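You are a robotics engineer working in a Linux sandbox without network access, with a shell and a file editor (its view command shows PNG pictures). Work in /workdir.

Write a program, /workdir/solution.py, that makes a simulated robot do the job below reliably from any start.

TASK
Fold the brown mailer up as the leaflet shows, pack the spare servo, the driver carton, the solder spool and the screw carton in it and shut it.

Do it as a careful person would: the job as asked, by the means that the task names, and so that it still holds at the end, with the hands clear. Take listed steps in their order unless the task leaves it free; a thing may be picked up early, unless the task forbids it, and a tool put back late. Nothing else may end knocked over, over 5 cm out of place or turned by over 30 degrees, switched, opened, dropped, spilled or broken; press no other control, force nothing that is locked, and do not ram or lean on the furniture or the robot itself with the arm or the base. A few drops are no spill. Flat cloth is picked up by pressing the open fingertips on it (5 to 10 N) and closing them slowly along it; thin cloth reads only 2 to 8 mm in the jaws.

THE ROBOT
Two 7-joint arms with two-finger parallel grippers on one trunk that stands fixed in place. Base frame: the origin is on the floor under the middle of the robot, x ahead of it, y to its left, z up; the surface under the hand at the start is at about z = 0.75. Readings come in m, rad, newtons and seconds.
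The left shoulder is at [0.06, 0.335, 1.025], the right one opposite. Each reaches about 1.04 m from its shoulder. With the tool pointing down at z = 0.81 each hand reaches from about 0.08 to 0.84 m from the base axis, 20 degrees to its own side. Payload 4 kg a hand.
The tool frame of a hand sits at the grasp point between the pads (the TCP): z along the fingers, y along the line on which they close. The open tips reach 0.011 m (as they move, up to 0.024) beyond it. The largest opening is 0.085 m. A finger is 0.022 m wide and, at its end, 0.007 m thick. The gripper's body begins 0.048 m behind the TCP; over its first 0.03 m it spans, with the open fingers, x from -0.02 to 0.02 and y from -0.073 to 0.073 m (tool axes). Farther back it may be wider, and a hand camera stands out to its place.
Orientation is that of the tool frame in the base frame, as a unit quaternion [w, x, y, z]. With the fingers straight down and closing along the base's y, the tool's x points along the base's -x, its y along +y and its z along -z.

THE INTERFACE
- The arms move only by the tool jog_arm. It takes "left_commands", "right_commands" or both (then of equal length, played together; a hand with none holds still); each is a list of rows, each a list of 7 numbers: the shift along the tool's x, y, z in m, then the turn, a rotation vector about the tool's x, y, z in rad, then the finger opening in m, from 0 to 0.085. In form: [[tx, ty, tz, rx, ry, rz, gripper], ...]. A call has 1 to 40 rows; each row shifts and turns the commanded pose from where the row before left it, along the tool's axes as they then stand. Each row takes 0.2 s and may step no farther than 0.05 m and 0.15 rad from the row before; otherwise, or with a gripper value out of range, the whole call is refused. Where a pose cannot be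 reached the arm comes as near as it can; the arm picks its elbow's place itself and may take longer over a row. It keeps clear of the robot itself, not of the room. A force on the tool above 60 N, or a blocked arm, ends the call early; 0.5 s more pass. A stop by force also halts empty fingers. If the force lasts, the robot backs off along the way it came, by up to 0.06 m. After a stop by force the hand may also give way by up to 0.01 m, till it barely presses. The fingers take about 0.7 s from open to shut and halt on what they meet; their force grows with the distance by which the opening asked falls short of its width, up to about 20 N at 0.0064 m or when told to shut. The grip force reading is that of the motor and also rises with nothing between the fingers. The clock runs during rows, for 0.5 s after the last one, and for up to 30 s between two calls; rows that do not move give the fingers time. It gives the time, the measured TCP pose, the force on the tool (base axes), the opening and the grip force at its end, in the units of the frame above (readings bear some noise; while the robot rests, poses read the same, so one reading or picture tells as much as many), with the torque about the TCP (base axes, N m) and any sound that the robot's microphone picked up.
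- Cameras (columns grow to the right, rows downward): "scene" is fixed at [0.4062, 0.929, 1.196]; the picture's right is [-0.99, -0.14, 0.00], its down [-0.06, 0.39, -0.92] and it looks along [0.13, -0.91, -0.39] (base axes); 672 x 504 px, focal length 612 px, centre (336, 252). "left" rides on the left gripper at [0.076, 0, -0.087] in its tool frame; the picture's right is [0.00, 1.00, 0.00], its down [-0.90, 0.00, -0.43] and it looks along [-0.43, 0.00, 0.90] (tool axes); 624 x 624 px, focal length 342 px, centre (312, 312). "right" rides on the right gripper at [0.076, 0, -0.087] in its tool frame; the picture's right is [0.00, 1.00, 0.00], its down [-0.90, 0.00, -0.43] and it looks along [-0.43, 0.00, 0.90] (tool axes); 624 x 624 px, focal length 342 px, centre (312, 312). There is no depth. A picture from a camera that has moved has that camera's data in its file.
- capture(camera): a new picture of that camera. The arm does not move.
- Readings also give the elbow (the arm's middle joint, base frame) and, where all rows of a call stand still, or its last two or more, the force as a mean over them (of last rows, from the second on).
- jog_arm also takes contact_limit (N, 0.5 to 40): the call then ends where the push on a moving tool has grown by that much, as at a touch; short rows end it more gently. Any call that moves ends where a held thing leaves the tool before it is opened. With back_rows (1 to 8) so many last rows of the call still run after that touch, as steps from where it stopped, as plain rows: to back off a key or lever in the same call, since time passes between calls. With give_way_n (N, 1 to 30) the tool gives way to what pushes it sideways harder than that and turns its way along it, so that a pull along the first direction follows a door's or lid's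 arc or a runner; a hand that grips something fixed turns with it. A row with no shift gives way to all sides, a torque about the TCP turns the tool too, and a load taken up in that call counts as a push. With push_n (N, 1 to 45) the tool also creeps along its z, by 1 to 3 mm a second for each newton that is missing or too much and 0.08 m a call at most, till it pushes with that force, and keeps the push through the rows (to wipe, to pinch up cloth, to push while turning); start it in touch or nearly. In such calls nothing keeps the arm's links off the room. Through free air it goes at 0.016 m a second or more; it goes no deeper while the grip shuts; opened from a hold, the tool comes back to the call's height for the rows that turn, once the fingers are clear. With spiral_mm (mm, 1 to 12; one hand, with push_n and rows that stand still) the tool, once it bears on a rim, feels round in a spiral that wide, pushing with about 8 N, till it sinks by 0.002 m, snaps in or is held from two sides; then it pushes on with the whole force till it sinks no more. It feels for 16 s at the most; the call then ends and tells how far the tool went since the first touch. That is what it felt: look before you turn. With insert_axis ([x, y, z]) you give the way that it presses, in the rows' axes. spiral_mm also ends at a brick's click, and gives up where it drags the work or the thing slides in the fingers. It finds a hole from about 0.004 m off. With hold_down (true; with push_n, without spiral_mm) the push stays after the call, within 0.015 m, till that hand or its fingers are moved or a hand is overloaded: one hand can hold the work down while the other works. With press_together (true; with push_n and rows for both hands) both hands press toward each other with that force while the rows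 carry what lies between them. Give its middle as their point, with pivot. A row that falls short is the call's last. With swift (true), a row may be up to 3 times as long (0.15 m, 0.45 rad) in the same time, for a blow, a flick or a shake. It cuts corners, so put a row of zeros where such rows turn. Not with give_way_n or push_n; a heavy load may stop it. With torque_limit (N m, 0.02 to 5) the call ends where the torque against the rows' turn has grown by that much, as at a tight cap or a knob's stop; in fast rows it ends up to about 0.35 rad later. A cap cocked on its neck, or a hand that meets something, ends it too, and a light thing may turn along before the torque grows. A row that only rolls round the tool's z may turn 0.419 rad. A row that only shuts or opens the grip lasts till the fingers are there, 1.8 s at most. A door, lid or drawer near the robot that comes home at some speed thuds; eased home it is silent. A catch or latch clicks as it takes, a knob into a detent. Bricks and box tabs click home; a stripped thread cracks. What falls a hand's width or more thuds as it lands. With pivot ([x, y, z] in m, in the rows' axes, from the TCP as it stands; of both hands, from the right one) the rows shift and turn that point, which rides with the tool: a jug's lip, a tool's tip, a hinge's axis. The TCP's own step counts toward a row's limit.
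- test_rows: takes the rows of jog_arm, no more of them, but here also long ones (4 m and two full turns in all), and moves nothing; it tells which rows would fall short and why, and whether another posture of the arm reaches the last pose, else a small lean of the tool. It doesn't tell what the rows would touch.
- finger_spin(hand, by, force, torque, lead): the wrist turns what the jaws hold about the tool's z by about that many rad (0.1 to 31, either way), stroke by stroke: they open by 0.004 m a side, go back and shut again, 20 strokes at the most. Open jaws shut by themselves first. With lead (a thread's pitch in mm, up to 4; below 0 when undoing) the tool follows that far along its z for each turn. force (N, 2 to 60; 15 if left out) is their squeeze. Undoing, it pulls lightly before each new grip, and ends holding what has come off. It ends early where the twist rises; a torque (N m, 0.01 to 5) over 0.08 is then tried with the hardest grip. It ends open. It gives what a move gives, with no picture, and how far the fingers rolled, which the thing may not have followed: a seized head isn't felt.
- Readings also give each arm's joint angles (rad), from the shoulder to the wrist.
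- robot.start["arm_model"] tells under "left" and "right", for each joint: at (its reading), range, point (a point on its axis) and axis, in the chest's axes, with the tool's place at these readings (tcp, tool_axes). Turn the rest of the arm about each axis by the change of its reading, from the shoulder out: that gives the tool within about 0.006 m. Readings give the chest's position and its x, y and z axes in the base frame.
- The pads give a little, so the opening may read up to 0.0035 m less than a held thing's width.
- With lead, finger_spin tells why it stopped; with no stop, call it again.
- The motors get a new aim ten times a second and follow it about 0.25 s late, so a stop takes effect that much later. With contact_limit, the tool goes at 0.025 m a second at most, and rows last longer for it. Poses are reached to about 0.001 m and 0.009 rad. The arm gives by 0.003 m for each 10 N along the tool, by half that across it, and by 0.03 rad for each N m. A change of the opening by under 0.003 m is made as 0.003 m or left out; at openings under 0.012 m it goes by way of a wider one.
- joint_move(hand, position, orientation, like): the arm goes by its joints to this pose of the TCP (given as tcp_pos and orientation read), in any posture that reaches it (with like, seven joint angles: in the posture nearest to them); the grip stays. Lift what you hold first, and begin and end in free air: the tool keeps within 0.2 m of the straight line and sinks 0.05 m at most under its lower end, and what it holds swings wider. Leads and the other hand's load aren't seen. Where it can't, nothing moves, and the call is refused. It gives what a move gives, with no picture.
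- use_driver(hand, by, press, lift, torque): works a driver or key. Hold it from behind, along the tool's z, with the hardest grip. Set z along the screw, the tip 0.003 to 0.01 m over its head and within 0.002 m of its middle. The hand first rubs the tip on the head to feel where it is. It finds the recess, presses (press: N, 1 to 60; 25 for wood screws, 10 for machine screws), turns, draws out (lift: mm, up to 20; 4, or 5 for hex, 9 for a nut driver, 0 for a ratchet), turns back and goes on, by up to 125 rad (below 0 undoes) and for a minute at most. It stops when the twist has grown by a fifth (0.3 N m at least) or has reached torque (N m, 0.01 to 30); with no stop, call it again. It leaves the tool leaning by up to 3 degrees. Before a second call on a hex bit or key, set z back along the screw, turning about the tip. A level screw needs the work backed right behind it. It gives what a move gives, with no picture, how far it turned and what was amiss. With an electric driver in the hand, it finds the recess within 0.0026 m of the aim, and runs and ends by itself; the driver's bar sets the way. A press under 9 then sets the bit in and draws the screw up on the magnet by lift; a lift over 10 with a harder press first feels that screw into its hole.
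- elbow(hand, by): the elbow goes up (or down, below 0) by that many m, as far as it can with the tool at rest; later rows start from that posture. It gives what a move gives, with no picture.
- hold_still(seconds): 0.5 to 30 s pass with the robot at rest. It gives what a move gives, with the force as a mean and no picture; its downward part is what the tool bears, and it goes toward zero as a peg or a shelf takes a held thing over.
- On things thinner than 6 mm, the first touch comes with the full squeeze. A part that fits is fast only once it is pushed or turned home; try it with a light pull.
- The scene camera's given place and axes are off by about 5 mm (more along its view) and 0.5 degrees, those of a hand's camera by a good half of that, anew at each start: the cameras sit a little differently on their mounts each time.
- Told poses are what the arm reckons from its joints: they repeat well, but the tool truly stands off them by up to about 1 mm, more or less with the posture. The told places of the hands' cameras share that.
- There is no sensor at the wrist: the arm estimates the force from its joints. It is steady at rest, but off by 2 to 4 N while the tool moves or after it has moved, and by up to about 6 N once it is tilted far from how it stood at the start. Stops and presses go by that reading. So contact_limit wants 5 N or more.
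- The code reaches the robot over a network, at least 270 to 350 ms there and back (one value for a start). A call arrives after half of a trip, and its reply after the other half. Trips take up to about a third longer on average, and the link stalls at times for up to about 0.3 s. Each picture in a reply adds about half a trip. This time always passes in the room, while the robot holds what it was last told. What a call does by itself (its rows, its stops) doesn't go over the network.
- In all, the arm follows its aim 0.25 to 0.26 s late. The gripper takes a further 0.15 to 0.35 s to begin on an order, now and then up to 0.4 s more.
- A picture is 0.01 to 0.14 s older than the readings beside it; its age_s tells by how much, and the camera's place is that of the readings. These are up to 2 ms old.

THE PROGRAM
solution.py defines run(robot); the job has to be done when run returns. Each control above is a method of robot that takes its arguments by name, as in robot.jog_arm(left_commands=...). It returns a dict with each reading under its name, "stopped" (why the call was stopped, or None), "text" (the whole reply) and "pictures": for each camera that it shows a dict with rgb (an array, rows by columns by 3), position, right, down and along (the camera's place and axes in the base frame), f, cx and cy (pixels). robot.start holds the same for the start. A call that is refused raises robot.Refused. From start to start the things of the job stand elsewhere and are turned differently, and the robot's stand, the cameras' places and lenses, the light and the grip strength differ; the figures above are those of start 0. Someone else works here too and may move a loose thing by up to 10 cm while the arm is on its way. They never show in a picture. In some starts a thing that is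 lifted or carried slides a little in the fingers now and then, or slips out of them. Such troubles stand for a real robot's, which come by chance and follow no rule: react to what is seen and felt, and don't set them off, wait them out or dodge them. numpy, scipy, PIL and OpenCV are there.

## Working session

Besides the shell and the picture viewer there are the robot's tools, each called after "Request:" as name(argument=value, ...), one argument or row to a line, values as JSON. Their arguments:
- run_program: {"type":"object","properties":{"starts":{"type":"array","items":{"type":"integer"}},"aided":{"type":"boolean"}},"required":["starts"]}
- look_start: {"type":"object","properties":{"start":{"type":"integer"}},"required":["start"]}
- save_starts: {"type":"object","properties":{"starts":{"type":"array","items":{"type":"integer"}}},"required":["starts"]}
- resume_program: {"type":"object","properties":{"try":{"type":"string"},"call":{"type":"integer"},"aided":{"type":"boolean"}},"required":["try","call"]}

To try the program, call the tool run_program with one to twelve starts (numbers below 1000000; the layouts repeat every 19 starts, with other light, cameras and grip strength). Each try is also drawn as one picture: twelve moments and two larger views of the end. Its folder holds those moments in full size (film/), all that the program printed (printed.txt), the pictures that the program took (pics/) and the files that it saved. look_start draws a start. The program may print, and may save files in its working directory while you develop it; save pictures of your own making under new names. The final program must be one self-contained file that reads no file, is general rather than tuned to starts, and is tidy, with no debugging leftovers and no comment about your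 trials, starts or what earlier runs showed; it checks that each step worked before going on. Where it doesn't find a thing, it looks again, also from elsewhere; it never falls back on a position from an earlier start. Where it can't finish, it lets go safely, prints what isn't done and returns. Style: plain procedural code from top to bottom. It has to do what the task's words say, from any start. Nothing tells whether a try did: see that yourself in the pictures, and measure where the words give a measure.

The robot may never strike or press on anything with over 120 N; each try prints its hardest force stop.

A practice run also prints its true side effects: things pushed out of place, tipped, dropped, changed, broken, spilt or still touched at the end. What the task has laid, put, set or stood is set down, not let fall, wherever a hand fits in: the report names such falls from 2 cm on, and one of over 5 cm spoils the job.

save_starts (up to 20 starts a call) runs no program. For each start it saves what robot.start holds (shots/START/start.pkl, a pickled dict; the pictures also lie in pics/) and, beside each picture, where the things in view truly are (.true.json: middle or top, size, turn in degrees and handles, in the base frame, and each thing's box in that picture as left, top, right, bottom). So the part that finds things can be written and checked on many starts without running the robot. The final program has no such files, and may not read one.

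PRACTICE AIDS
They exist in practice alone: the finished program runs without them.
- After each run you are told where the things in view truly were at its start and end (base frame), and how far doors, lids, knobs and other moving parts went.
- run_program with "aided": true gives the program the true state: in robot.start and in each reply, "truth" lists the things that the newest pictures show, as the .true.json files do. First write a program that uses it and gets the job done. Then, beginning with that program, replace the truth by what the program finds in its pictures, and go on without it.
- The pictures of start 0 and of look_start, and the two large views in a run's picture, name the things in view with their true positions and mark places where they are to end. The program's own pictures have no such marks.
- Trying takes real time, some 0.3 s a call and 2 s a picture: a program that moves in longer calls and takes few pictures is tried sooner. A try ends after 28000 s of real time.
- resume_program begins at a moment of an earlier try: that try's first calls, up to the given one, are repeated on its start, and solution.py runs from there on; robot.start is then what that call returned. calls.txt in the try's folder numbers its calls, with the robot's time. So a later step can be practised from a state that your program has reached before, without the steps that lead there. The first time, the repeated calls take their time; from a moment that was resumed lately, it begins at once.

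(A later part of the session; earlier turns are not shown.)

Request:
run_program(
  starts=[20,5,27,29,30,32,34,35],
  aided=true,
)

```text
start 20: the program ran to its end; ended at 888 s after 378 calls; force stops 0; side effects: none; picture: runs/073_start20/film.png
truly, at the start (base frame, m): brown mailer middle [0.367, 0.246, 0.751], turned -114.0 degrees; spare servo middle [0.368, -0.221, 0.766], turned 168.0 degrees; brown mailer inside top [0.371, 0.245, 0.753], turned -114.0 degrees; driver carton middle [0.286, -0.205, 0.764], turned 168.0 degrees; solder spool middle [0.386, -0.133, 0.765], turned 168.0 degrees; screw carton middle [0.304, -0.116, 0.764], turned 168.0 degrees; brown mailer left back ear middle [0.484, 0.307, 0.751], turned to 0.0 degrees (shut 90.0, open 0.0); brown mailer back wall middle [0.443, 0.212, 0.751], turned to -0.0 degrees (shut 90.0, open 0.0); brown mailer left lid wing middle [0.556, 0.263, 0.751], turned to 0.0 degrees (shut 90.0, open 0.0); brown mailer left outer wall middle [0.413, 0.349, 0.751], turned to -0.0 degrees (shut 90.0, open 0.0); brown mailer lid middle [0.517, 0.178, 0.751], turned to -0.0 degrees (shut 90.0, open 0.0); brown mailer left wall top middle [0.427, 0.378, 0.751], turned to 0.0 degrees (shut 90.0, open 0.0); brown mailer left inner wall middle [0.44, 0.407, 0.751], turned to 0.0 degrees (shut 90.0, open 0.0); brown mailer right back ear middle [0.399, 0.118, 0.751], turned to 0.0 degrees (shut 90.0, open 0.0); brown mailer tuck flap middle [0.588, 0.146, 0.751], turned to -0.0 degrees (shut 90.0, open 0.0); brown mailer left front ear middle [0.335, 0.374, 0.751], turned to -0.0 degrees (shut 90.0, open 0.0)
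truly, at the end (base frame, m): brown mailer right wall top middle [0.379, 0.094, 0.809], turned to 92.5 degrees (shut 90.0, open 0.0); brown mailer left wall top middle [0.374, 0.254, 0.809], turned to 92.3 degrees (shut 90.0, open 0.0); brown mailer right outer wall middle [0.379, 0.091, 0.781], turned to 89.5 degrees (shut 90.0, open 0.0); brown mailer left outer wall middle [0.374, 0.258, 0.781], turned to 89.5 degrees (shut 90.0, open 0.0); brown mailer right inner wall middle [0.379, 0.098, 0.781], turned to 86.8 degrees (shut 90.0, open 0.0); brown mailer right lid wing middle [0.38, 0.105, 0.786], turned to 97.9 degrees (shut 90.0, open 0.0); brown mailer left inner wall middle [0.374, 0.251, 0.781], turned to 87.0 degrees (shut 90.0, open 0.0); brown mailer left lid wing middle [0.375, 0.243, 0.786], turned to 98.3 degrees (shut 90.0, open 0.0); brown mailer lid middle [0.377, 0.174, 0.807], turned to 91.4 degrees (shut 90.0, open 0.0); brown mailer front wall middle [0.322, 0.173, 0.78], turned to 89.3 degrees (shut 90.0, open 0.0); picking board middle [0.336, -0.169, 0.753], turned 168.0 degrees; brown mailer tuck flap middle [0.325, 0.173, 0.779], turned to 88.1 degrees (shut 90.0, open 0.0); brown mailer back wall middle [0.43, 0.176, 0.781], turned to 91.1 degrees (shut 90.0, open 0.0); mailer leaflet middle [0.751, 0.224, 0.883], turned -99.0 degrees
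truly, parts that move: brown mailer left back ear turns from 90 (shut) to 0 (open) degrees: 0 at the start, -48.3 to 151.4 on the way, 89.5 at the end; brown mailer back wall turns from 90 (shut) to 0 (open) degrees: -0 at the start, -0 to 153.2 on the way, 91.1 at the end; brown mailer left lid wing turns from 90 (shut) to 0 (open) degrees: 0 at the start, 0 to 172 on the way, 98.3 at the end; brown mailer left outer wall turns from 90 (shut) to 0 (open) degrees: -0 at the start, -0 to 90.5 on the way, 89.5 at the end; brown mailer lid turns from 90 (shut) to 0 (open) degrees: -0 at the start, -40.8 to 91.4 on the way, 91.4 at the end; brown mailer left wall top turns from 90 (shut) to 0 (open) degrees: 0 at the start, 0 to 99.1 on the way, 92.3 at the end; brown mailer left inner wall turns from 90 (shut) to 0 (open) degrees: 0 at the start, 0 to 110.1 on the way, 87 at the end; brown mailer right back ear turns from 90 (shut) to 0 (open) degrees: 0 at the start, -48.3 to 137 on the way, 89.5 at the end

start 5: the program ran to its end; ended at 868 s after 370 calls; force stops 0; side effects: none; picture: runs/073_start5/film.png
truly, at the start (base frame, m): brown mailer middle [0.39, 0.251, 0.751], turned -92.0 degrees; spare servo middle [0.503, -0.059, 0.766], turned -87.0 degrees; brown mailer inside top [0.394, 0.251, 0.753], turned -92.0 degrees; driver carton middle [0.507, -0.143, 0.764], turned -87.0 degrees; solder spool middle [0.413, -0.064, 0.765], turned -87.0 degrees; screw carton middle [0.417, -0.148, 0.764], turned -87.0 degrees; brown mailer left lid wing middle [0.558, 0.339, 0.751], turned to 0.0 degrees (shut 90.0, open 0.0); brown mailer left back ear middle [0.475, 0.352, 0.751], turned to 0.0 degrees (shut 90.0, open 0.0); brown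 mailer lid middle [0.554, 0.246, 0.751], turned to -0.0 degrees (shut 90.0, open 0.0); brown mailer back wall middle [0.473, 0.248, 0.751], turned to -0.0 degrees (shut 90.0, open 0.0); brown mailer tuck flap middle [0.632, 0.244, 0.751], turned to -0.0 degrees (shut 90.0, open 0.0); brown mailer left outer wall middle [0.393, 0.363, 0.751], turned to -0.0 degrees (shut 90.0, open 0.0); brown mailer left wall top middle [0.394, 0.396, 0.751], turned to 0.0 degrees (shut 90.0, open 0.0); picking board middle [0.46, -0.103, 0.753], turned -87.0 degrees; brown mailer left inner wall middle [0.395, 0.427, 0.751], turned to 0.0 degrees (shut 90.0, open 0.0); brown mailer right lid wing middle [0.553, 0.153, 0.751], turned to 0.0 degrees (shut 90.0, open 0.0)
truly, at the end (base frame, m): brown mailer right wall top middle [0.382, 0.09, 0.809], turned to 93.5 degrees (shut 90.0, open 0.0); brown mailer left wall top middle [0.378, 0.25, 0.809], turned to 92.6 degrees (shut 90.0, open 0.0); brown mailer right outer wall middle [0.382, 0.086, 0.781], turned to 89.5 degrees (shut 90.0, open 0.0); brown mailer left front ear middle [0.348, 0.249, 0.779], turned to 89.5 degrees (shut 90.0, open 0.0); brown mailer left outer wall middle [0.378, 0.254, 0.781], turned to 89.5 degrees (shut 90.0, open 0.0); brown mailer right inner wall middle [0.382, 0.094, 0.781], turned to 85.8 degrees (shut 90.0, open 0.0); brown mailer right lid wing middle [0.382, 0.101, 0.786], turned to 97.0 degrees (shut 90.0, open 0.0); brown mailer left inner wall middle [0.378, 0.246, 0.781], turned to 86.7 degrees (shut 90.0, open 0.0); brown mailer left lid wing middle [0.379, 0.239, 0.786], turned to 97.0 degrees (shut 90.0, open 0.0); brown mailer lid middle [0.38, 0.17, 0.807], turned to 91.3 degrees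 (shut 90.0, open 0.0); picking board middle [0.46, -0.103, 0.753], turned -87.0 degrees; brown mailer front wall middle [0.326, 0.169, 0.78], turned to 89.2 degrees (shut 90.0, open 0.0); brown mailer tuck flap middle [0.329, 0.169, 0.779], turned to 88.2 degrees (shut 90.0, open 0.0); brown mailer back wall middle [0.433, 0.171, 0.781], turned to 91.2 degrees (shut 90.0, open 0.0)
truly, parts that move: brown mailer left lid wing turns from 90 (shut) to 0 (open) degrees: 0 at the start, 0 to 172 on the way, 97 at the end; brown mailer left back ear turns from 90 (shut) to 0 (open) degrees: 0 at the start, -48 to 146.5 on the way, 89.5 at the end; brown mailer lid turns from 90 (shut) to 0 (open) degrees: -0 at the start, -41.7 to 91.4 on the way, 91.3 at the end; brown mailer back wall turns from 90 (shut) to 0 (open) degrees: -0 at the start, -0 to 153.1 on the way, 91.2 at the end; brown mailer tuck flap turns from 90 (shut) to 0 (open) degrees: -0 at the start, -32.5 to 111.5 on the way, 88.2 at the end; brown mailer left outer wall turns from 90 (shut) to 0 (open) degrees: -0 at the start, -0 to 90.5 on the way, 89.5 at the end; brown mailer left wall top turns from 90 (shut) to 0 (open) degrees: 0 at the start, 0 to 99.3 on the way, 92.6 at the end; brown mailer left inner wall turns from 90 (shut) to 0 (open) degrees: 0 at the start, 0 to 108.6 on the way, 86.7 at the end

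start 27: the program ran to its end; ended at 852 s after 363 calls; force stops 0; side effects: none; picture: runs/073_start27/film.png
truly, at the start (base frame, m): brown mailer middle [0.403, 0.184, 0.751], turned -50.0 degrees; spare servo middle [0.431, -0.075, 0.766], turned -90.0 degrees; brown mailer inside top [0.406, 0.186, 0.753], turned -50.0 degrees; driver carton middle [0.432, -0.159, 0.764], turned -90.0 degrees; solder spool middle [0.341, -0.075, 0.765], turned -90.0 degrees; screw carton middle [0.342, -0.159, 0.764], turned -90.0 degrees; picking board middle [0.387, -0.117, 0.753], turned -90.0 degrees; brown mailer back wall middle [0.467, 0.237, 0.751], turned to -0.0 degrees (shut 90.0, open 0.0); brown mailer front wall middle [0.34, 0.131, 0.751], turned to 0.0 degrees (shut 90.0, open 0.0); brown mailer right outer wall middle [0.475, 0.097, 0.751], turned to -0.0 degrees (shut 90.0, open 0.0); brown mailer right back ear middle [0.532, 0.156, 0.751], turned to 0.0 degrees (shut 90.0, open 0.0); brown mailer left outer wall middle [0.332, 0.27, 0.751], turned to -0.0 degrees (shut 90.0, open 0.0); brown mailer right front ear middle [0.407, 0.052, 0.751], turned to -0.0 degrees (shut 90.0, open 0.0); brown mailer left back ear middle [0.4, 0.315, 0.751], turned to 0.0 degrees (shut 90.0, open 0.0); brown mailer right wall top middle [0.496, 0.072, 0.751], turned to 0.0 degrees (shut 90.0, open 0.0); brown mailer left front ear middle [0.274, 0.211, 0.751], turned to -0.0 degrees (shut 90.0, open 0.0)
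truly, at the end (base frame, m): brown mailer right wall top middle [0.381, 0.091, 0.809], turned to 92.4 degrees (shut 90.0, open 0.0); brown mailer left wall top middle [0.378, 0.252, 0.809], turned to 93.4 degrees (shut 90.0, open 0.0); brown mailer right outer wall middle [0.381, 0.088, 0.781], turned to 89.5 degrees (shut 90.0, open 0.0); brown mailer left outer wall middle [0.378, 0.255, 0.781], turned to 89.5 degrees (shut 90.0, open 0.0); brown mailer right inner wall middle [0.381, 0.095, 0.781], turned to 86.9 degrees (shut 90.0, open 0.0); brown mailer right lid wing middle [0.381, 0.103, 0.786], turned to 98.0 degrees (shut 90.0, open 0.0); brown mailer left inner wall middle [0.378, 0.248, 0.781], turned to 85.9 degrees (shut 90.0, open 0.0); brown mailer left lid wing middle [0.379, 0.24, 0.786], turned to 98.8 degrees (shut 90.0, open 0.0); picking board middle [0.387, -0.117, 0.753], turned -90.0 degrees; brown mailer lid middle [0.38, 0.172, 0.807], turned to 91.5 degrees (shut 90.0, open 0.0); brown mailer front wall middle [0.325, 0.171, 0.78], turned to 89.3 degrees (shut 90.0, open 0.0); brown mailer tuck flap middle [0.328, 0.171, 0.779], turned to 88.1 degrees (shut 90.0, open 0.0); brown mailer back wall middle [0.433, 0.173, 0.781], turned to 91.1 degrees (shut 90.0, open 0.0)
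truly, parts that move: brown mailer back wall turns from 90 (shut) to 0 (open) degrees: -0 at the start, -0.1 to 153.4 on the way, 91.1 at the end; brown mailer front wall turns from 90 (shut) to 0 (open) degrees: 0 at the start, 0 to 144.7 on the way, 89.3 at the end; brown mailer right outer wall turns from 90 (shut) to 0 (open) degrees: -0 at the start, -0.1 to 90.5 on the way, 89.5 at the end; brown mailer right back ear turns from 90 (shut) to 0 (open) degrees: 0 at the start, -49.1 to 146.5 on the way, 90 at the end; brown mailer left outer wall turns from 90 (shut) to 0 (open) degrees: -0 at the start, -0 to 90.5 on the way, 89.5 at the end; brown mailer right front ear turns from 90 (shut) to 0 (open) degrees: -0 at the start, -23.4 to 154.9 on the way, 89.5 at the end; brown mailer left back ear turns from 90 (shut) to 0 (open) degrees: 0 at the start, -49.1 to 149.9 on the way, 89.5 at the end; brown mailer right wall top turns from 90 (shut) to 0 (open) degrees: 0 at the start, -0.6 to 99.3 on the way, 92.4 at the end

start 29: the program ran to its end; ended at 1005 s after 456 calls; force stops 0; side effects: none; picture: runs/073_start29/film.png
truly, at the start (base frame, m): brown mailer middle [0.33, 0.033, 0.751], turned -115.0 degrees; spare servo middle [0.267, -0.248, 0.766], turned 23.0 degrees; brown mailer inside top [0.333, 0.031, 0.753], turned -115.0 degrees; driver carton middle [0.344, -0.215, 0.764], turned 23.0 degrees; solder spool middle [0.302, -0.331, 0.765], turned 23.0 degrees; screw carton middle [0.379, -0.298, 0.764], turned 23.0 degrees; orange t-shirt middle [0.615, -0.514, 0.789], its own corners (two of the hem, then the upper outer ends) [[0.62, -0.433, 0.756], [0.638, -0.509, 0.755], [0.517, -0.53, 0.755], [0.688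, -0.453, 0.757]], the middle of its top edge [0.562, -0.606, 0.756], 17% lying open; shirt tub middle [0.605, -0.505, 0.79], turned 180.0 degrees; mailer leaflet middle [0.748, 0.024, 0.883], turned -88.0 degrees; brown mailer left lid wing middle [0.519, 0.046, 0.751], turned to 0.0 degrees (shut 90.0, open 0.0); brown mailer left back ear middle [0.448, 0.091, 0.751], turned to 0.0 degrees (shut 90.0, open 0.0); brown mailer lid middle [0.479, -0.038, 0.751], turned to -0.0 degrees (shut 90.0, open 0.0); brown mailer tuck flap middle [0.549, -0.071, 0.751], turned to -0.0 degrees (shut 90.0, open 0.0); brown mailer back wall middle [0.405, -0.003, 0.751], turned to -0.0 degrees (shut 90.0, open 0.0); brown mailer left outer wall middle [0.378, 0.134, 0.751], turned to -0.0 degrees (shut 90.0, open 0.0); brown mailer left wall top middle [0.392, 0.164, 0.751], turned to 0.0 degrees (shut 90.0, open 0.0)
truly, at the end (base frame, m): brown mailer middle [0.384, 0.169, 0.751], turned -89.0 degrees; spare servo middle [0.279, -0.273, 0.766], turned 26.0 degrees; brown mailer inside top [0.388, 0.169, 0.753], turned -89.0 degrees; driver carton middle [0.343, -0.215, 0.764], turned 23.0 degrees; solder spool middle [0.302, -0.331, 0.765], turned 23.0 degrees; screw carton middle [0.379, -0.298, 0.764], turned 23.0 degrees; brown mailer right lid wing middle [0.458, 0.101, 0.864], turned to 98.1 degrees (shut 90.0, open 0.0); brown mailer left lid wing middle [0.456, 0.239, 0.864], turned to 98.2 degrees (shut 90.0, open 0.0); brown mailer tuck flap middle [0.5, 0.171, 0.915], turned to 52.2 degrees (shut 90.0, open 0.0); brown mailer right wall top middle [0.385, 0.089, 0.809], turned to 92.7 degrees (shut 90.0, open 0.0); brown mailer lid middle [0.472, 0.17, 0.85],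 turned to -39.1 degrees (shut 90.0, open 0.0); brown mailer left wall top middle [0.383, 0.249, 0.809], turned to 92.4 degrees (shut 90.0, open 0.0); brown mailer right back ear middle [0.416, 0.09, 0.779], turned to 89.5 degrees (shut 90.0, open 0.0); brown mailer right outer wall middle [0.385, 0.086, 0.781], turned to 89.5 degrees (shut 90.0, open 0.0); brown mailer right inner wall middle [0.385, 0.093, 0.781], turned to 86.6 degrees (shut 90.0, open 0.0); brown mailer left back ear middle [0.413, 0.25, 0.779], turned to 89.5 degrees (shut 90.0, open 0.0)
truly, parts that move: brown mailer left lid wing turns from 90 (shut) to 0 (open) degrees: 0 at the start, 0 to 172 on the way, 98.2 at the end; brown mailer left back ear turns from 90 (shut) to 0 (open) degrees: 0 at the start, -52.6 to 148.6 on the way, 89.5 at the end; brown mailer lid turns from 90 (shut) to 0 (open) degrees: -0 at the start, -41.2 to 6.3 on the way, -39.1 at the end; brown mailer tuck flap turns from 90 (shut) to 0 (open) degrees: -0 at the start, -31.9 to 97.5 on the way, 52.2 at the end; brown mailer back wall turns from 90 (shut) to 0 (open) degrees: -0 at the start, -0 to 154.4 on the way, 89.2 at the end; brown mailer left outer wall turns from 90 (shut) to 0 (open) degrees: -0 at the start, -0 to 90.5 on the way, 89.5 at the end; brown mailer left wall top turns from 90 (shut) to 0 (open) degrees: 0 at the start, 0 to 99.1 on the way, 92.4 at the end; brown mailer right back ear turns from 90 (shut) to 0 (open) degrees: 0 at the start, -52.6 to 148.6 on the way, 89.5 at the end
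While trying to pack the spare servo: the fingers find no room beside the spare servo
While trying to pack the spare servo: the fingers find no room beside the spare servo
While trying to pack the spare servo: the fingers find no room beside the spare servo
While trying to pack the spare servo: the spare servo could not be put in

start 30: the program ran to its end; ended at 839 s after 369 calls; force stops 0; side effects: none; picture: runs/073_start30/film.png
truly, at the start (base frame, m): brown mailer middle [0.367, 0.148, 0.751], turned -123.0 degrees; spare servo middle [0.514, -0.151, 0.766], turned -90.0 degrees; brown mailer inside top [0.37, 0.145, 0.753], turned -123.0 degrees; driver carton middle [0.514, -0.235, 0.764], turned -90.0 degrees; solder spool middle [0.424, -0.151, 0.765], turned -90.0 degrees; screw carton middle [0.424, -0.235, 0.764], turned -90.0 degrees; picking board middle [0.469, -0.193, 0.753], turned -90.0 degrees; brown mailer left outer wall middle [0.429, 0.242, 0.751], turned to -0.0 degrees (shut 90.0, open 0.0); brown mailer left back ear middle [0.492, 0.19, 0.751], turned to 0.0 degrees (shut 90.0, open 0.0); brown mailer back wall middle [0.437, 0.102, 0.751], turned to -0.0 degrees (shut 90.0, open 0.0); brown mailer left wall top middle [0.446, 0.269, 0.751], turned to 0.0 degrees (shut 90.0, open 0.0); brown mailer left front ear middle [0.356, 0.279, 0.751], turned to -0.0 degrees (shut 90.0, open 0.0); brown mailer left inner wall middle [0.464, 0.295, 0.751], turned to 0.0 degrees (shut 90.0, open 0.0); brown mailer front wall middle [0.298, 0.193, 0.751], turned to 0.0 degrees (shut 90.0, open 0.0); brown mailer left lid wing middle [0.556, 0.135, 0.751], turned to 0.0 degrees (shut 90.0, open 0.0); brown mailer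 lid middle [0.505, 0.057, 0.751], turned to -0.0 degrees (shut 90.0, open 0.0)
truly, at the end (base frame, m): brown mailer right wall top middle [0.38, 0.093, 0.809], turned to 92.9 degrees (shut 90.0, open 0.0); brown mailer left wall top middle [0.378, 0.253, 0.809], turned to 92.8 degrees (shut 90.0, open 0.0); brown mailer right front ear middle [0.349, 0.092, 0.779], turned to 89.5 degrees (shut 90.0, open 0.0); brown mailer right outer wall middle [0.38, 0.089, 0.781], turned to 89.5 degrees (shut 90.0, open 0.0); brown mailer left front ear middle [0.347, 0.253, 0.779], turned to 89.5 degrees (shut 90.0, open 0.0); brown mailer left outer wall middle [0.378, 0.256, 0.781], turned to 89.5 degrees (shut 90.0, open 0.0); brown mailer right inner wall middle [0.379, 0.096, 0.781], turned to 86.4 degrees (shut 90.0, open 0.0); brown mailer right lid wing middle [0.38, 0.104, 0.786], turned to 98.2 degrees (shut 90.0, open 0.0); brown mailer left inner wall middle [0.378, 0.249, 0.781], turned to 86.5 degrees (shut 90.0, open 0.0); brown mailer left lid wing middle [0.379, 0.242, 0.786], turned to 98.3 degrees (shut 90.0, open 0.0); brown mailer lid middle [0.379, 0.173, 0.807], turned to 91.4 degrees (shut 90.0, open 0.0); brown mailer front wall middle [0.324, 0.172, 0.78], turned to 89.3 degrees (shut 90.0, open 0.0); brown mailer tuck flap middle [0.327, 0.172, 0.779], turned to 88.2 degrees (shut 90.0, open 0.0); brown mailer back wall middle [0.432, 0.173, 0.781], turned to 91.1 degrees (shut 90.0, open 0.0); picking board middle [0.469, -0.193, 0.753], turned -90.0 degrees
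truly, parts that move: brown mailer left outer wall turns from 90 (shut) to 0 (open) degrees: -0 at the start, -0 to 90.4 on the way, 89.5 at the end; brown mailer left back ear turns from 90 (shut) to 0 (open) degrees: 0 at the start, -52.1 to 149.2 on the way, 89.5 at the end; brown mailer back wall turns from 90 (shut) to 0 (open) degrees: -0 at the start, -0 to 154.3 on the way, 91.1 at the end; brown mailer left wall top turns from 90 (shut) to 0 (open) degrees: 0 at the start, 0 to 99.3 on the way, 92.8 at the end; brown mailer left front ear turns from 90 (shut) to 0 (open) degrees: -0 at the start, -22.8 to 151.4 on the way, 89.5 at the end; brown mailer left inner wall turns from 90 (shut) to 0 (open) degrees: 0 at the start, 0 to 109.4 on the way, 86.5 at the end; brown mailer front wall turns from 90 (shut) to 0 (open) degrees: 0 at the start, 0 to 144.5 on the way, 89.3 at the end; brown mailer left lid wing turns from 90 (shut) to 0 (open) degrees: 0 at the start, 0 to 172 on the way, 98.3 at the end

start 32: the program ran to its end; ended at 860 s after 381 calls; force stops 0; side effects: none; picture: runs/073_start32/film.png
truly, at the start (base frame, m): brown mailer middle [0.35, 0.163, 0.751], turned 28.0 degrees; spare servo middle [0.285, -0.27, 0.766], turned 95.0 degrees; brown mailer inside top [0.348, 0.167, 0.753], turned 28.0 degrees; driver carton middle [0.278, -0.187, 0.764], turned 95.0 degrees; solder spool middle [0.374, -0.263, 0.765], turned 95.0 degrees; screw carton middle [0.367, -0.18, 0.764], turned 95.0 degrees; orange t-shirt middle [0.615, -0.464, 0.789], its own corners (two of the hem, then the upper outer ends) [[0.62, -0.383, 0.756], [0.638, -0.459, 0.755], [0.517, -0.48, 0.755], [0.688, -0.403, 0.757]], the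 middle of its top edge [0.562, -0.556, 0.756], 17% lying open; shirt tub middle [0.605, -0.455, 0.79], turned 180.0 degrees; brown mailer right front ear middle [0.479, 0.139, 0.751], turned to -0.0 degrees (shut 90.0, open 0.0); brown mailer right wall top middle [0.478, 0.231, 0.751], turned to 0.0 degrees (shut 90.0, open 0.0); brown mailer right inner wall middle [0.506, 0.245, 0.751], turned to 0.0 degrees (shut 90.0, open 0.0); brown mailer right outer wall middle [0.449, 0.216, 0.751], turned to -0.0 degrees (shut 90.0, open 0.0); brown mailer front wall middle [0.388, 0.09, 0.751], turned to 0.0 degrees (shut 90.0, open 0.0); picking board middle [0.326, -0.225, 0.753], turned 95.0 degrees; brown mailer right back ear middle [0.403, 0.284, 0.751], turned to 0.0 degrees (shut 90.0, open 0.0); mailer leaflet middle [0.757, 0.031, 0.883], turned -80.0 degrees
truly, at the end (base frame, m): brown mailer right wall top middle [0.379, 0.092, 0.809], turned to 93.2 degrees (shut 90.0, open 0.0); brown mailer left wall top middle [0.376, 0.253, 0.809], turned to 92.7 degrees (shut 90.0, open 0.0); brown mailer right front ear middle [0.349, 0.092, 0.779], turned to 89.5 degrees (shut 90.0, open 0.0); brown mailer right outer wall middle [0.379, 0.089, 0.781], turned to 89.5 degrees (shut 90.0, open 0.0); brown mailer left front ear middle [0.346, 0.252, 0.779], turned to 89.5 degrees (shut 90.0, open 0.0); brown mailer left outer wall middle [0.376, 0.256, 0.781], turned to 89.5 degrees (shut 90.0, open 0.0); brown mailer right inner wall middle [0.379, 0.096, 0.781], turned to 86.1 degrees (shut 90.0, open 0.0); brown mailer right lid wing middle [0.38, 0.103, 0.786], turned to 96.0 degrees (shut 90.0, open 0.0); brown mailer left inner wall middle [0.376, 0.249, 0.781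], turned to 86.6 degrees (shut 90.0, open 0.0); brown mailer left lid wing middle [0.377, 0.242, 0.786], turned to 96.1 degrees (shut 90.0, open 0.0); brown mailer lid middle [0.378, 0.172, 0.807], turned to 91.3 degrees (shut 90.0, open 0.0); brown mailer front wall middle [0.323, 0.171, 0.78], turned to 89.2 degrees (shut 90.0, open 0.0); brown mailer tuck flap middle [0.326, 0.171, 0.779], turned to 88.3 degrees (shut 90.0, open 0.0); brown mailer back wall middle [0.431, 0.173, 0.781], turned to 91.2 degrees (shut 90.0, open 0.0); picking board middle [0.326, -0.225, 0.753], turned 95.0 degrees; mailer leaflet middle [0.757, 0.031, 0.883], turned -81.0 degrees
truly, parts that move: brown mailer right front ear turns from 90 (shut) to 0 (open) degrees: -0 at the start, -27.9 to 149.5 on the way, 89.5 at the end; brown mailer right wall top turns from 90 (shut) to 0 (open) degrees: 0 at the start, -0.6 to 99.4 on the way, 93.2 at the end; brown mailer right inner wall turns from 90 (shut) to 0 (open) degrees: 0 at the start, 0 to 109.7 on the way, 86.1 at the end; brown mailer right outer wall turns from 90 (shut) to 0 (open) degrees: -0 at the start, -0 to 90.5 on the way, 89.5 at the end; brown mailer front wall turns from 90 (shut) to 0 (open) degrees: 0 at the start, 0 to 146.8 on the way, 89.2 at the end; brown mailer right back ear turns from 90 (shut) to 0 (open) degrees: 0 at the start, -48.8 to 149.3 on the way, 90 at the end; brown mailer left front ear turns from 90 (shut) to 0 (open) degrees: -0 at the start, -27.9 to 151.3 on the way, 89.5 at the end; brown mailer back wall turns from 90 (shut) to 0 (open) degrees: -0 at the start, -0 to 153.3 on the way, 91.2 at the end

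start 34: the program ran to its end; ended at 863 s after 378 calls; force stops 0; side effects: none; picture: runs/073_start34/film.png
truly, at the start (base frame, m): brown mailer middle [0.485, 0.122, 0.751], turned -53.0 degrees; spare servo middle [0.361, -0.26, 0.766], turned 100.0 degrees; brown mailer inside top [0.488, 0.124, 0.753], turned -53.0 degrees; driver carton middle [0.346, -0.177, 0.764], turned 100.0 degrees; solder spool middle [0.449, -0.245, 0.765], turned 100.0 degrees; screw carton middle [0.435, -0.162, 0.764], turned 100.0 degrees; brown mailer front wall middle [0.419, 0.072, 0.751], turned to 0.0 degrees (shut 90.0, open 0.0); picking board middle [0.398, -0.211, 0.753], turned 100.0 degrees; brown mailer right front ear middle [0.483, -0.01, 0.751], turned to -0.0 degrees (shut 90.0, open 0.0); brown mailer right outer wall middle [0.553, 0.032, 0.751], turned to -0.0 degrees (shut 90.0, open 0.0); brown mailer left front ear middle [0.358, 0.155, 0.751], turned to -0.0 degrees (shut 90.0, open 0.0); brown mailer left outer wall middle [0.417, 0.211, 0.751], turned to -0.0 degrees (shut 90.0, open 0.0); brown mailer back wall middle [0.551, 0.172, 0.751], turned to -0.0 degrees (shut 90.0, open 0.0); brown mailer right wall top middle [0.573, 0.006, 0.751], turned to 0.0 degrees (shut 90.0, open 0.0); brown mailer right back ear middle [0.613, 0.088, 0.751], turned to 0.0 degrees (shut 90.0, open 0.0); brown mailer left wall top middle [0.398, 0.237, 0.751], turned to 0.0 degrees (shut 90.0, open 0.0)
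truly, at the end (base frame, m): brown mailer right wall top middle [0.379, 0.092, 0.809], turned to 92.4 degrees (shut 90.0, open 0.0); brown mailer left wall top middle [0.379, 0.253, 0.809], turned to 93.7 degrees (shut 90.0, open 0.0); brown mailer right front ear middle [0.349, 0.092, 0.779], turned to 89.5 degrees (shut 90.0, open 0.0); brown mailer left front ear middle [0.348, 0.252, 0.779], turned to 89.5 degrees (shut 90.0, open 0.0); brown mailer right outer wall middle [0.379, 0.089, 0.781], turned to 89.5 degrees (shut 90.0, open 0.0); brown mailer left outer wall middle [0.379, 0.256, 0.781], turned to 89.5 degrees (shut 90.0, open 0.0); brown mailer right inner wall middle [0.379, 0.096, 0.781], turned to 86.9 degrees (shut 90.0, open 0.0); brown mailer right lid wing middle [0.38, 0.103, 0.786], turned to 98.5 degrees (shut 90.0, open 0.0); brown mailer left inner wall middle [0.379, 0.249, 0.781], turned to 85.5 degrees (shut 90.0, open 0.0); brown mailer left lid wing middle [0.38, 0.241, 0.786], turned to 98.1 degrees (shut 90.0, open 0.0); brown mailer lid middle [0.38, 0.172, 0.807], turned to 91.3 degrees (shut 90.0, open 0.0); brown mailer front wall middle [0.325, 0.172, 0.78], turned to 89.2 degrees (shut 90.0, open 0.0); brown mailer tuck flap middle [0.328, 0.172, 0.779], turned to 88.3 degrees (shut 90.0, open 0.0); brown mailer back wall middle [0.433, 0.172, 0.781], turned to 91.2 degrees (shut 90.0, open 0.0); picking board middle [0.398, -0.211, 0.753], turned 100.0 degrees
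truly, parts that move: brown mailer front wall turns from 90 (shut) to 0 (open) degrees: 0 at the start, 0 to 143.7 on the way, 89.2 at the end; brown mailer right front ear turns from 90 (shut) to 0 (open) degrees: -0 at the start, -20.7 to 149.8 on the way, 89.5 at the end; brown mailer right outer wall turns from 90 (shut) to 0 (open) degrees: -0 at the start, -0.2 to 90.5 on the way, 89.5 at the end; brown mailer left front ear turns from 90 (shut) to 0 (open) degrees: -0 at the start, -20.7 to 152.6 on the way, 89.5 at the end; brown mailer left outer wall turns from 90 (shut) to 0 (open) degrees: -0 at the start, -0 to 90.4 on the way, 89.5 at the end; brown mailer back wall turns from 90 (shut) to 0 (open) degrees: -0 at the start, -0 to 152.7 on the way, 91.2 at the end; brown mailer right wall top turns from 90 (shut) to 0 (open) degrees: 0 at the start, -0.6 to 99.4 on the way, 92.4 at the end; brown mailer right back ear turns from 90 (shut) to 0 (open) degrees: 0 at the start, -46.5 to 147.5 on the way, 89.5 at the end

start 35: the program ran to its end; ended at 942 s after 415 calls; force stops 0; side effects: none; picture: runs/073_start35/film.png
truly, at the start (base frame, m): brown mailer middle [0.416, 0.099, 0.751], turned -96.0 degrees; spare servo middle [0.446, -0.197, 0.766], turned -89.0 degrees; brown mailer inside top [0.42, 0.099, 0.753], turned -96.0 degrees; driver carton middle [0.447, -0.281, 0.764], turned -89.0 degrees; solder spool middle [0.356, -0.198, 0.765], turned -89.0 degrees; screw carton middle [0.357, -0.282, 0.764], turned -89.0 degrees; orange t-shirt middle [0.665, -0.514, 0.789], its own corners (two of the hem, then the upper outer ends) [[0.67, -0.433, 0.756], [0.688, -0.509, 0.755], [0.567, -0.53, 0.755], [0.738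, -0.453, 0.757]], the middle of its top edge [0.613, -0.606, 0.756], 17% lying open; brown mailer back wall middle [0.499, 0.091, 0.751], turned to -0.0 degrees (shut 90.0, open 0.0); shirt tub middle [0.655, -0.505, 0.79], turned -180.0 degrees; picking board middle [0.401, -0.24, 0.753], turned -89.0 degrees; brown mailer right back ear middle [0.487, -0.012, 0.751], turned to 0.0 degrees (shut 90.0, open 0.0); brown mailer right outer wall middle [0.405, -0.013, 0.751], turned to -0.0 degrees (shut 90.0, open 0.0); brown mailer front wall middle [0.334, 0.108, 0.751], turned to 0.0 degrees (shut 90.0, open 0.0); brown mailer lid middle [0.58, 0.083, 0.751], turned to -0.0 degrees (shut 90.0, open 0.0); brown mailer right wall top middle [0.402, -0.045, 0.751], turned to 0.0 degrees (shut 90.0, open 0.0); brown mailer left back ear middle [0.508, 0.194, 0.751], turned to 0.0 degrees (shut 90.0, open 0.0)
truly, at the end (base frame, m): brown mailer right wall top middle [0.377, 0.092, 0.809], turned to 93.5 degrees (shut 90.0, open 0.0); brown mailer left wall top middle [0.371, 0.253, 0.809], turned to 92.0 degrees (shut 90.0, open 0.0); brown mailer right outer wall middle [0.377, 0.089, 0.781], turned to 89.5 degrees (shut 90.0, open 0.0); brown mailer left front ear middle [0.34, 0.251, 0.779], turned to 89.5 degrees (shut 90.0, open 0.0); brown mailer right inner wall middle [0.377, 0.096, 0.781], turned to 85.8 degrees (shut 90.0, open 0.0); brown mailer right lid wing middle [0.377, 0.103, 0.786], turned to 97.3 degrees (shut 90.0, open 0.0); brown mailer left outer wall middle [0.371, 0.256, 0.781], turned to 89.5 degrees (shut 90.0, open 0.0); brown mailer left inner wall middle [0.371, 0.249, 0.781], turned to 87.3 degrees (shut 90.0, open 0.0); brown mailer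 left lid wing middle [0.372, 0.242, 0.786], turned to 97.6 degrees (shut 90.0, open 0.0); brown mailer lid middle [0.374, 0.173, 0.807], turned to 91.2 degrees (shut 90.0, open 0.0); brown mailer front wall middle [0.32, 0.17, 0.78], turned to 89.1 degrees (shut 90.0, open 0.0); brown mailer tuck flap middle [0.323, 0.171, 0.779], turned to 88.3 degrees (shut 90.0, open 0.0); brown mailer back wall middle [0.427, 0.175, 0.781], turned to 91.3 degrees (shut 90.0, open 0.0); picking board middle [0.402, -0.243, 0.753], turned -90.0 degrees
truly, parts that move: brown mailer back wall turns from 90 (shut) to 0 (open) degrees: -0 at the start, -0 to 154.9 on the way, 91.3 at the end; brown mailer right back ear turns from 90 (shut) to 0 (open) degrees: 0 at the start, -54.1 to 146.8 on the way, 89.5 at the end; brown mailer right outer wall turns from 90 (shut) to 0 (open) degrees: -0 at the start, -1 to 90.6 on the way, 89.5 at the end; brown mailer front wall turns from 90 (shut) to 0 (open) degrees: 0 at the start, 0 to 145.2 on the way, 89.1 at the end; brown mailer lid turns from 90 (shut) to 0 (open) degrees: -0 at the start, -42.4 to 91.3 on the way, 91.2 at the end; brown mailer right wall top turns from 90 (shut) to 0 (open) degrees: 0 at the start, -0.6 to 99.4 on the way, 93.5 at the end; brown mailer left back ear turns from 90 (shut) to 0 (open) degrees: 0 at the start, -54.1 to 145.3 on the way, 89.5 at the end; brown mailer right inner wall turns from 90 (shut) to 0 (open) degrees: 0 at the start, 0 to 108.1 on the way, 85.8 at the end
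While trying to lock the right side wall and fold the right wing: the fingertips do not bear on the card
```

```bash
cd /workdir; wc -l src/*; python3 lg.py 073 9 | head -100; cat sm.sh; cat lg.py
```

```text
  121 src/a_head.py
  156 src/b_vis.py
  153 src/c_move.py
  151 src/d_survey.py
  118 src/e_place.py
  388 src/f_fold.py
  194 src/g_pack.py
  101 src/h_shut.py
   81 src/x_run.py
 1463 total
== runs/073_start5
#9 pack the spare servo call 259 t=657
  spare @264 r330 err[ 0.7 -3.2] yaw0 m1 f6
  spare @267 r150 err[-0.3 -0.5] yaw-0 m1 f6
  spare @269 r60 err[-0.4 -4.5] yaw-0 m1 f6
  lower 0.0 [-1.2, 0.4, 1.1]
  g pick_up 54.1
 look@272 q0.98 (383,171,-90) BW~90 LID~-39 LOW~88 ROW~89 TF~56 err -1.1,-0.4,0.2 | 
  lower 5.3 [1.9, -1.1, 1.5]
 look@282 q0.93 (382,171,-90) BW~89 LID~-39 LOW~90 ROW~88 TF~42 err -1.0,-0.8,-0.1 | LID=-40 TF=52
  spare @283 r80 err[-0.5 -0.8] yaw2 m1 f0 true[-28.1  25.7  13. ] -92 tilt0
#10 pack the driver carton call 283 t=700
  driver@286 r330 err[1.6 3.7] yaw-1 m1 f6
  driver@289 r150 err[-0.5 -1.5] yaw-0 m1 f6
  driver@291 r60 err[1.1 0.9] yaw-3 m1 f6
  lower 0.0 [-0.9, 0.8, 1.8]
  g pick_up 49.3
 look@294 q0.99 (383,171,-90) BW~90 LID~-38 LOW~88 ROW~89 TF~42 err -1.3,-0.1,0.2 | 
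  lower 0.0 [0.1, -1.5, 4.0]
 look@303 q0.94 (382,171,-90) BW~89 LID~-39 LOW~90 ROW~88 TF~42 err -0.8,-0.8,-0.1 | 
  driver@304 r80 err[-0.8 -0.3] yaw-0 m1 f0 true[-30.2 -17.3  11. ] -90 tilt0
#11 pack the solder spool call 304 t=737
  solder@307 r330 err[-0.1 -2. ] yaw-66 m1 f6
  solder@309 r150 err[-1.1 -1.4] yaw-3 m1 f6
  solder@311 r60 err[-0.7 -4.4] yaw-79 m1 f6
  lower 0.0 [0.7, 0.7, 2.3]
  g pick_up 40.1
 look@314 q0.99 (383,171,-90) BW~89 LID~-38 LOW~88 ROW~89 TF~42 err -1.1,-0.4,0.2 | 
  lower 0.0 [-2.2, 0.4, 5.1]
 look@324 q0.95 (383,170,-90) BW~89 LID~-39 LOW~90 ROW~88 TF~40 err -0.5,-1.0,0.4 | 
  solder@325 r80 err[-0.7 -2.5] yaw86 m1 f0 true[31.7 31.8 12. ] -86 tilt0
#12 pack the screw carton call 325 t=772
  screw @328 r330 err[-0.6 -2. ] yaw0 m1 f6
  screw @330 r150 err[-0.7 -1.4] yaw0 m1 f6
  screw @333 r60 err[-4.3 -1.7] yaw0 m1 f6
  lower 0.0 [-0.8, 0.0, 1.5]
  g pick_up 32.0
 look@336 q0.99 (383,171,-89) BW~89 LID~-38 LOW~88 ROW~89 TF~40 err -0.9,-0.5,0.8 | 
  lower 0.0 [-2.1, -1.3, 7.4]
 look@346 q0.94 (383,170,-90) BW~89 LID~-39 LOW~89 ROW~89 TF~46 err -0.2,-0.8,0.5 | 
  screw @347 r80 err[-0.3  0.7] yaw1 m1 f0 true[ 32.  -15.4  11. ] 1 tilt0
#13 shut the lid call 347 t=812
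 look@350 q0.97 (383,171,-89) BW~89 LID~-38 LOW~88 ROW~89 TF~46 err -0.8,-1.2,0.6 | 
  press right [ 0.5 -0.6 14. ] [118.   11.5  36.1]
   !!362 stopped in row 8 (left hand): LTT
  g tuck_flap 48.3
 look@370 q1.0 (379,171,-89) BW~91 LID~91 LOW~86 ROW~90 TF~90 err -0.7,-1.5,0.1 | 
END t= 867.2  []
== runs/073_start20
#9 pack the spare servo call 262 t=668
  spare @266 r330 err[6.9 2.6] yaw1 m1 f6
  spare @268 r150 err[1.4 3.4] yaw1 m1 f6
  spare @271 r60 err[-1.   0.1] yaw-0 m1 f6
  spare @274 r330 err[6.7 4. ] yaw-0 m1 f6
  spare @276 r150 err[0.7 2.2] yaw-1 m1 f6
  spare @279 r60 err[-0.2 -3.5] yaw-1 m1 f6
  lower 0.0 [0.3, -1.3, -0.1]
  g pick_up 54.1
 look@282 q0.98 (377,174,-89) BW~89 LID~-35 LOW~88 ROW~88 TF~56 err 0.9,-0.1,-0.5 | LID=-38
  lower 4.0 [-1.0, -0.8, -0.4]
 look@292 q0.81 (375,174,-90) BW~89 LID~-37 LOW~92 ROW~87 TF~55 err 0.8,-1.7,-0.9 | TF=52
  spare @293 r80 err[ 3.6 -1.7] yaw1 m1 f0 true[-27.8  20.8  13. ] -91 tilt0
#10 pack the driver carton call 293 t=725
  driver@296 r330 err[ 5.3 -0.1] yaw-0 m1 f6
  driver@298 r150 err[2.3 1.2] yaw-1 m1 f6
  driver@302 r60 err[ 2.1 -0.7] yaw0 m1 f6
  lower 0.0 [-0.8, -2.5, -0.8]
  g pick_up 49.0
 look@305 q0.98 (377,174,-89) BW~88 LID~-35 LOW~87 ROW~88 TF~55 err 1.1,-0.1,-0.4 | 
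  lower 4.0 [-0.4, -1.4, 0.3]
 look@315 q0.82 (376,174,-90) BW~90 LID~-38 LOW~92 ROW~87 TF~61 err 0.6,-1.3,-0.9 | 
  driver@316 r80 err[ 2.6 -1.3] yaw-1 m1 f0 true[-28.7 -22.6  11. ] -89 tilt0
#11 pack the solder spool call 316 t=766
  solder@319 r330 err[4.9 3.6] yaw12 m1 f6
  solder@321 r150 err[0.9 2.8] yaw12 m1 f6
  solder@323 r60 err[4.8 4.1] yaw12 m1 f6
  lower 0.0 [0.9, -1.8, -0.3]
  g pick_up 39.4
 look@326 q0.98 (377,174,-89) BW~89 LID~-35 LOW~88 ROW~88 TF~61 err 0.7,0.4,-0.4 | 
  lower 2.1 [0.3, -0.8, -1.6]
 look@335 q0.78 (377,174,-89) BW~89 LID~-38 LOW~92 ROW~87 TF~60 err 0.7,-1.4,-0.3 | 
  solder@336 r80 err[4.  3.6] yaw6 m1 f0 true[32.7 35.1 12. ] 170 tilt0
#12 pack the screw carton call 336 t=800
  screw @339 r330 err[4.4 2.8] yaw-1 m1 f6
  screw @341 r150 err[1.8 2.6] yaw-1 m1 f6
  screw @343 r60 err[4.6 3.2] yaw-1 m1 f6
  lower 0.0 [-1.0, -0.1, -1.9]
  g pick_up 32.0
 look@346 q0.98 (379,174,-89) BW~88 LID~-35 LOW~87 ROW~88 TF~60 err 1.0,0.5,0.2 | 
  lower 5.6 [-1.0, -1.6, 0.3]
 look@356 q0.82 (377,174,-89) BW~89 LID~-37 LOW~92 ROW~86 TF~62 err 0.8,-1.2,-0.3 | 
  screw @357 r80 err[1.7 2.7] yaw-1 m1 f0 true[ 32.1 -13.2  11. ] -179 tilt0
#13 shut the lid call 357 t=835
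 look@360 q0.9 (379,173,-89) BW~89 LID~-37 LOW~87 ROW~88 TF~62 err 1.6,0.8,0.4 | 
  press right [ 1.5 -1.8 13.1] [118.4  10.9  39.1]
  g tuck_flap 45.9
 look@378 q0.95 (377,173,-88) BW~90 LID~91 LOW~87 ROW~88 TF~90 err 0.7,-0.1,-0.4 | 
END t= 887.1  []
== runs/073_start27
#9 pack the spare servo call 257 t=649
for d in $(ls -d runs/$1_start* | sort -t t -k3 -n); do echo -n "${d##*start}: "; grep -E "^#|TROUBLE|!!|END|ELBOW" $d/log.txt | grep -v "heard: click" | cut -c1-110 | sed -E 's/^(#[0-9]+) .* t=/\1:/; s/ +!!([0-9]+) stopped in row [0-9]+ \((.).*LTT/L\2/; s/<run_path>.Trouble: //' | tr '\n' ' ' | cut -c1-${2:-330}; echo; done
import sys,glob,re
for d in sorted(glob.glob(f'runs/{sys.argv[1]}*'),key=lambda s:int(s.split('start')[-1])):
    print('==',d); last=None;n=0
    try: L=open(d+'/log.txt').read().split('\n')
    except: print('no log'); continue
    if len(sys.argv)>2:
        k=[i for i,l in enumerate(L) if l.startswith(f'#{sys.argv[2]} ')]; L=L[k[0]:] if k else L[-4:]
    for l in L:
        l=l.replace(' hand out of reach, approached as far as the arm can','-OOR').replace(' (1 is at the shoulder)','').replace('; the commanded pose is now the measured one','')
        key=re.sub(r'[\d.]+','',l) if l.startswith('   ') else None
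        if key and key==last: n+=1; continue
        if n: print(f'      (+{n} alike)')
        n=0; last=key
        if l: print(l[:230])Traceback (most recent call last):
  File "/workdir/lg.py", line 14, in <module>
    if l: print(l[:230])
          ~~~~~^^^^^^^^^
BrokenPipeError: [Errno 32] Broken pipe
```

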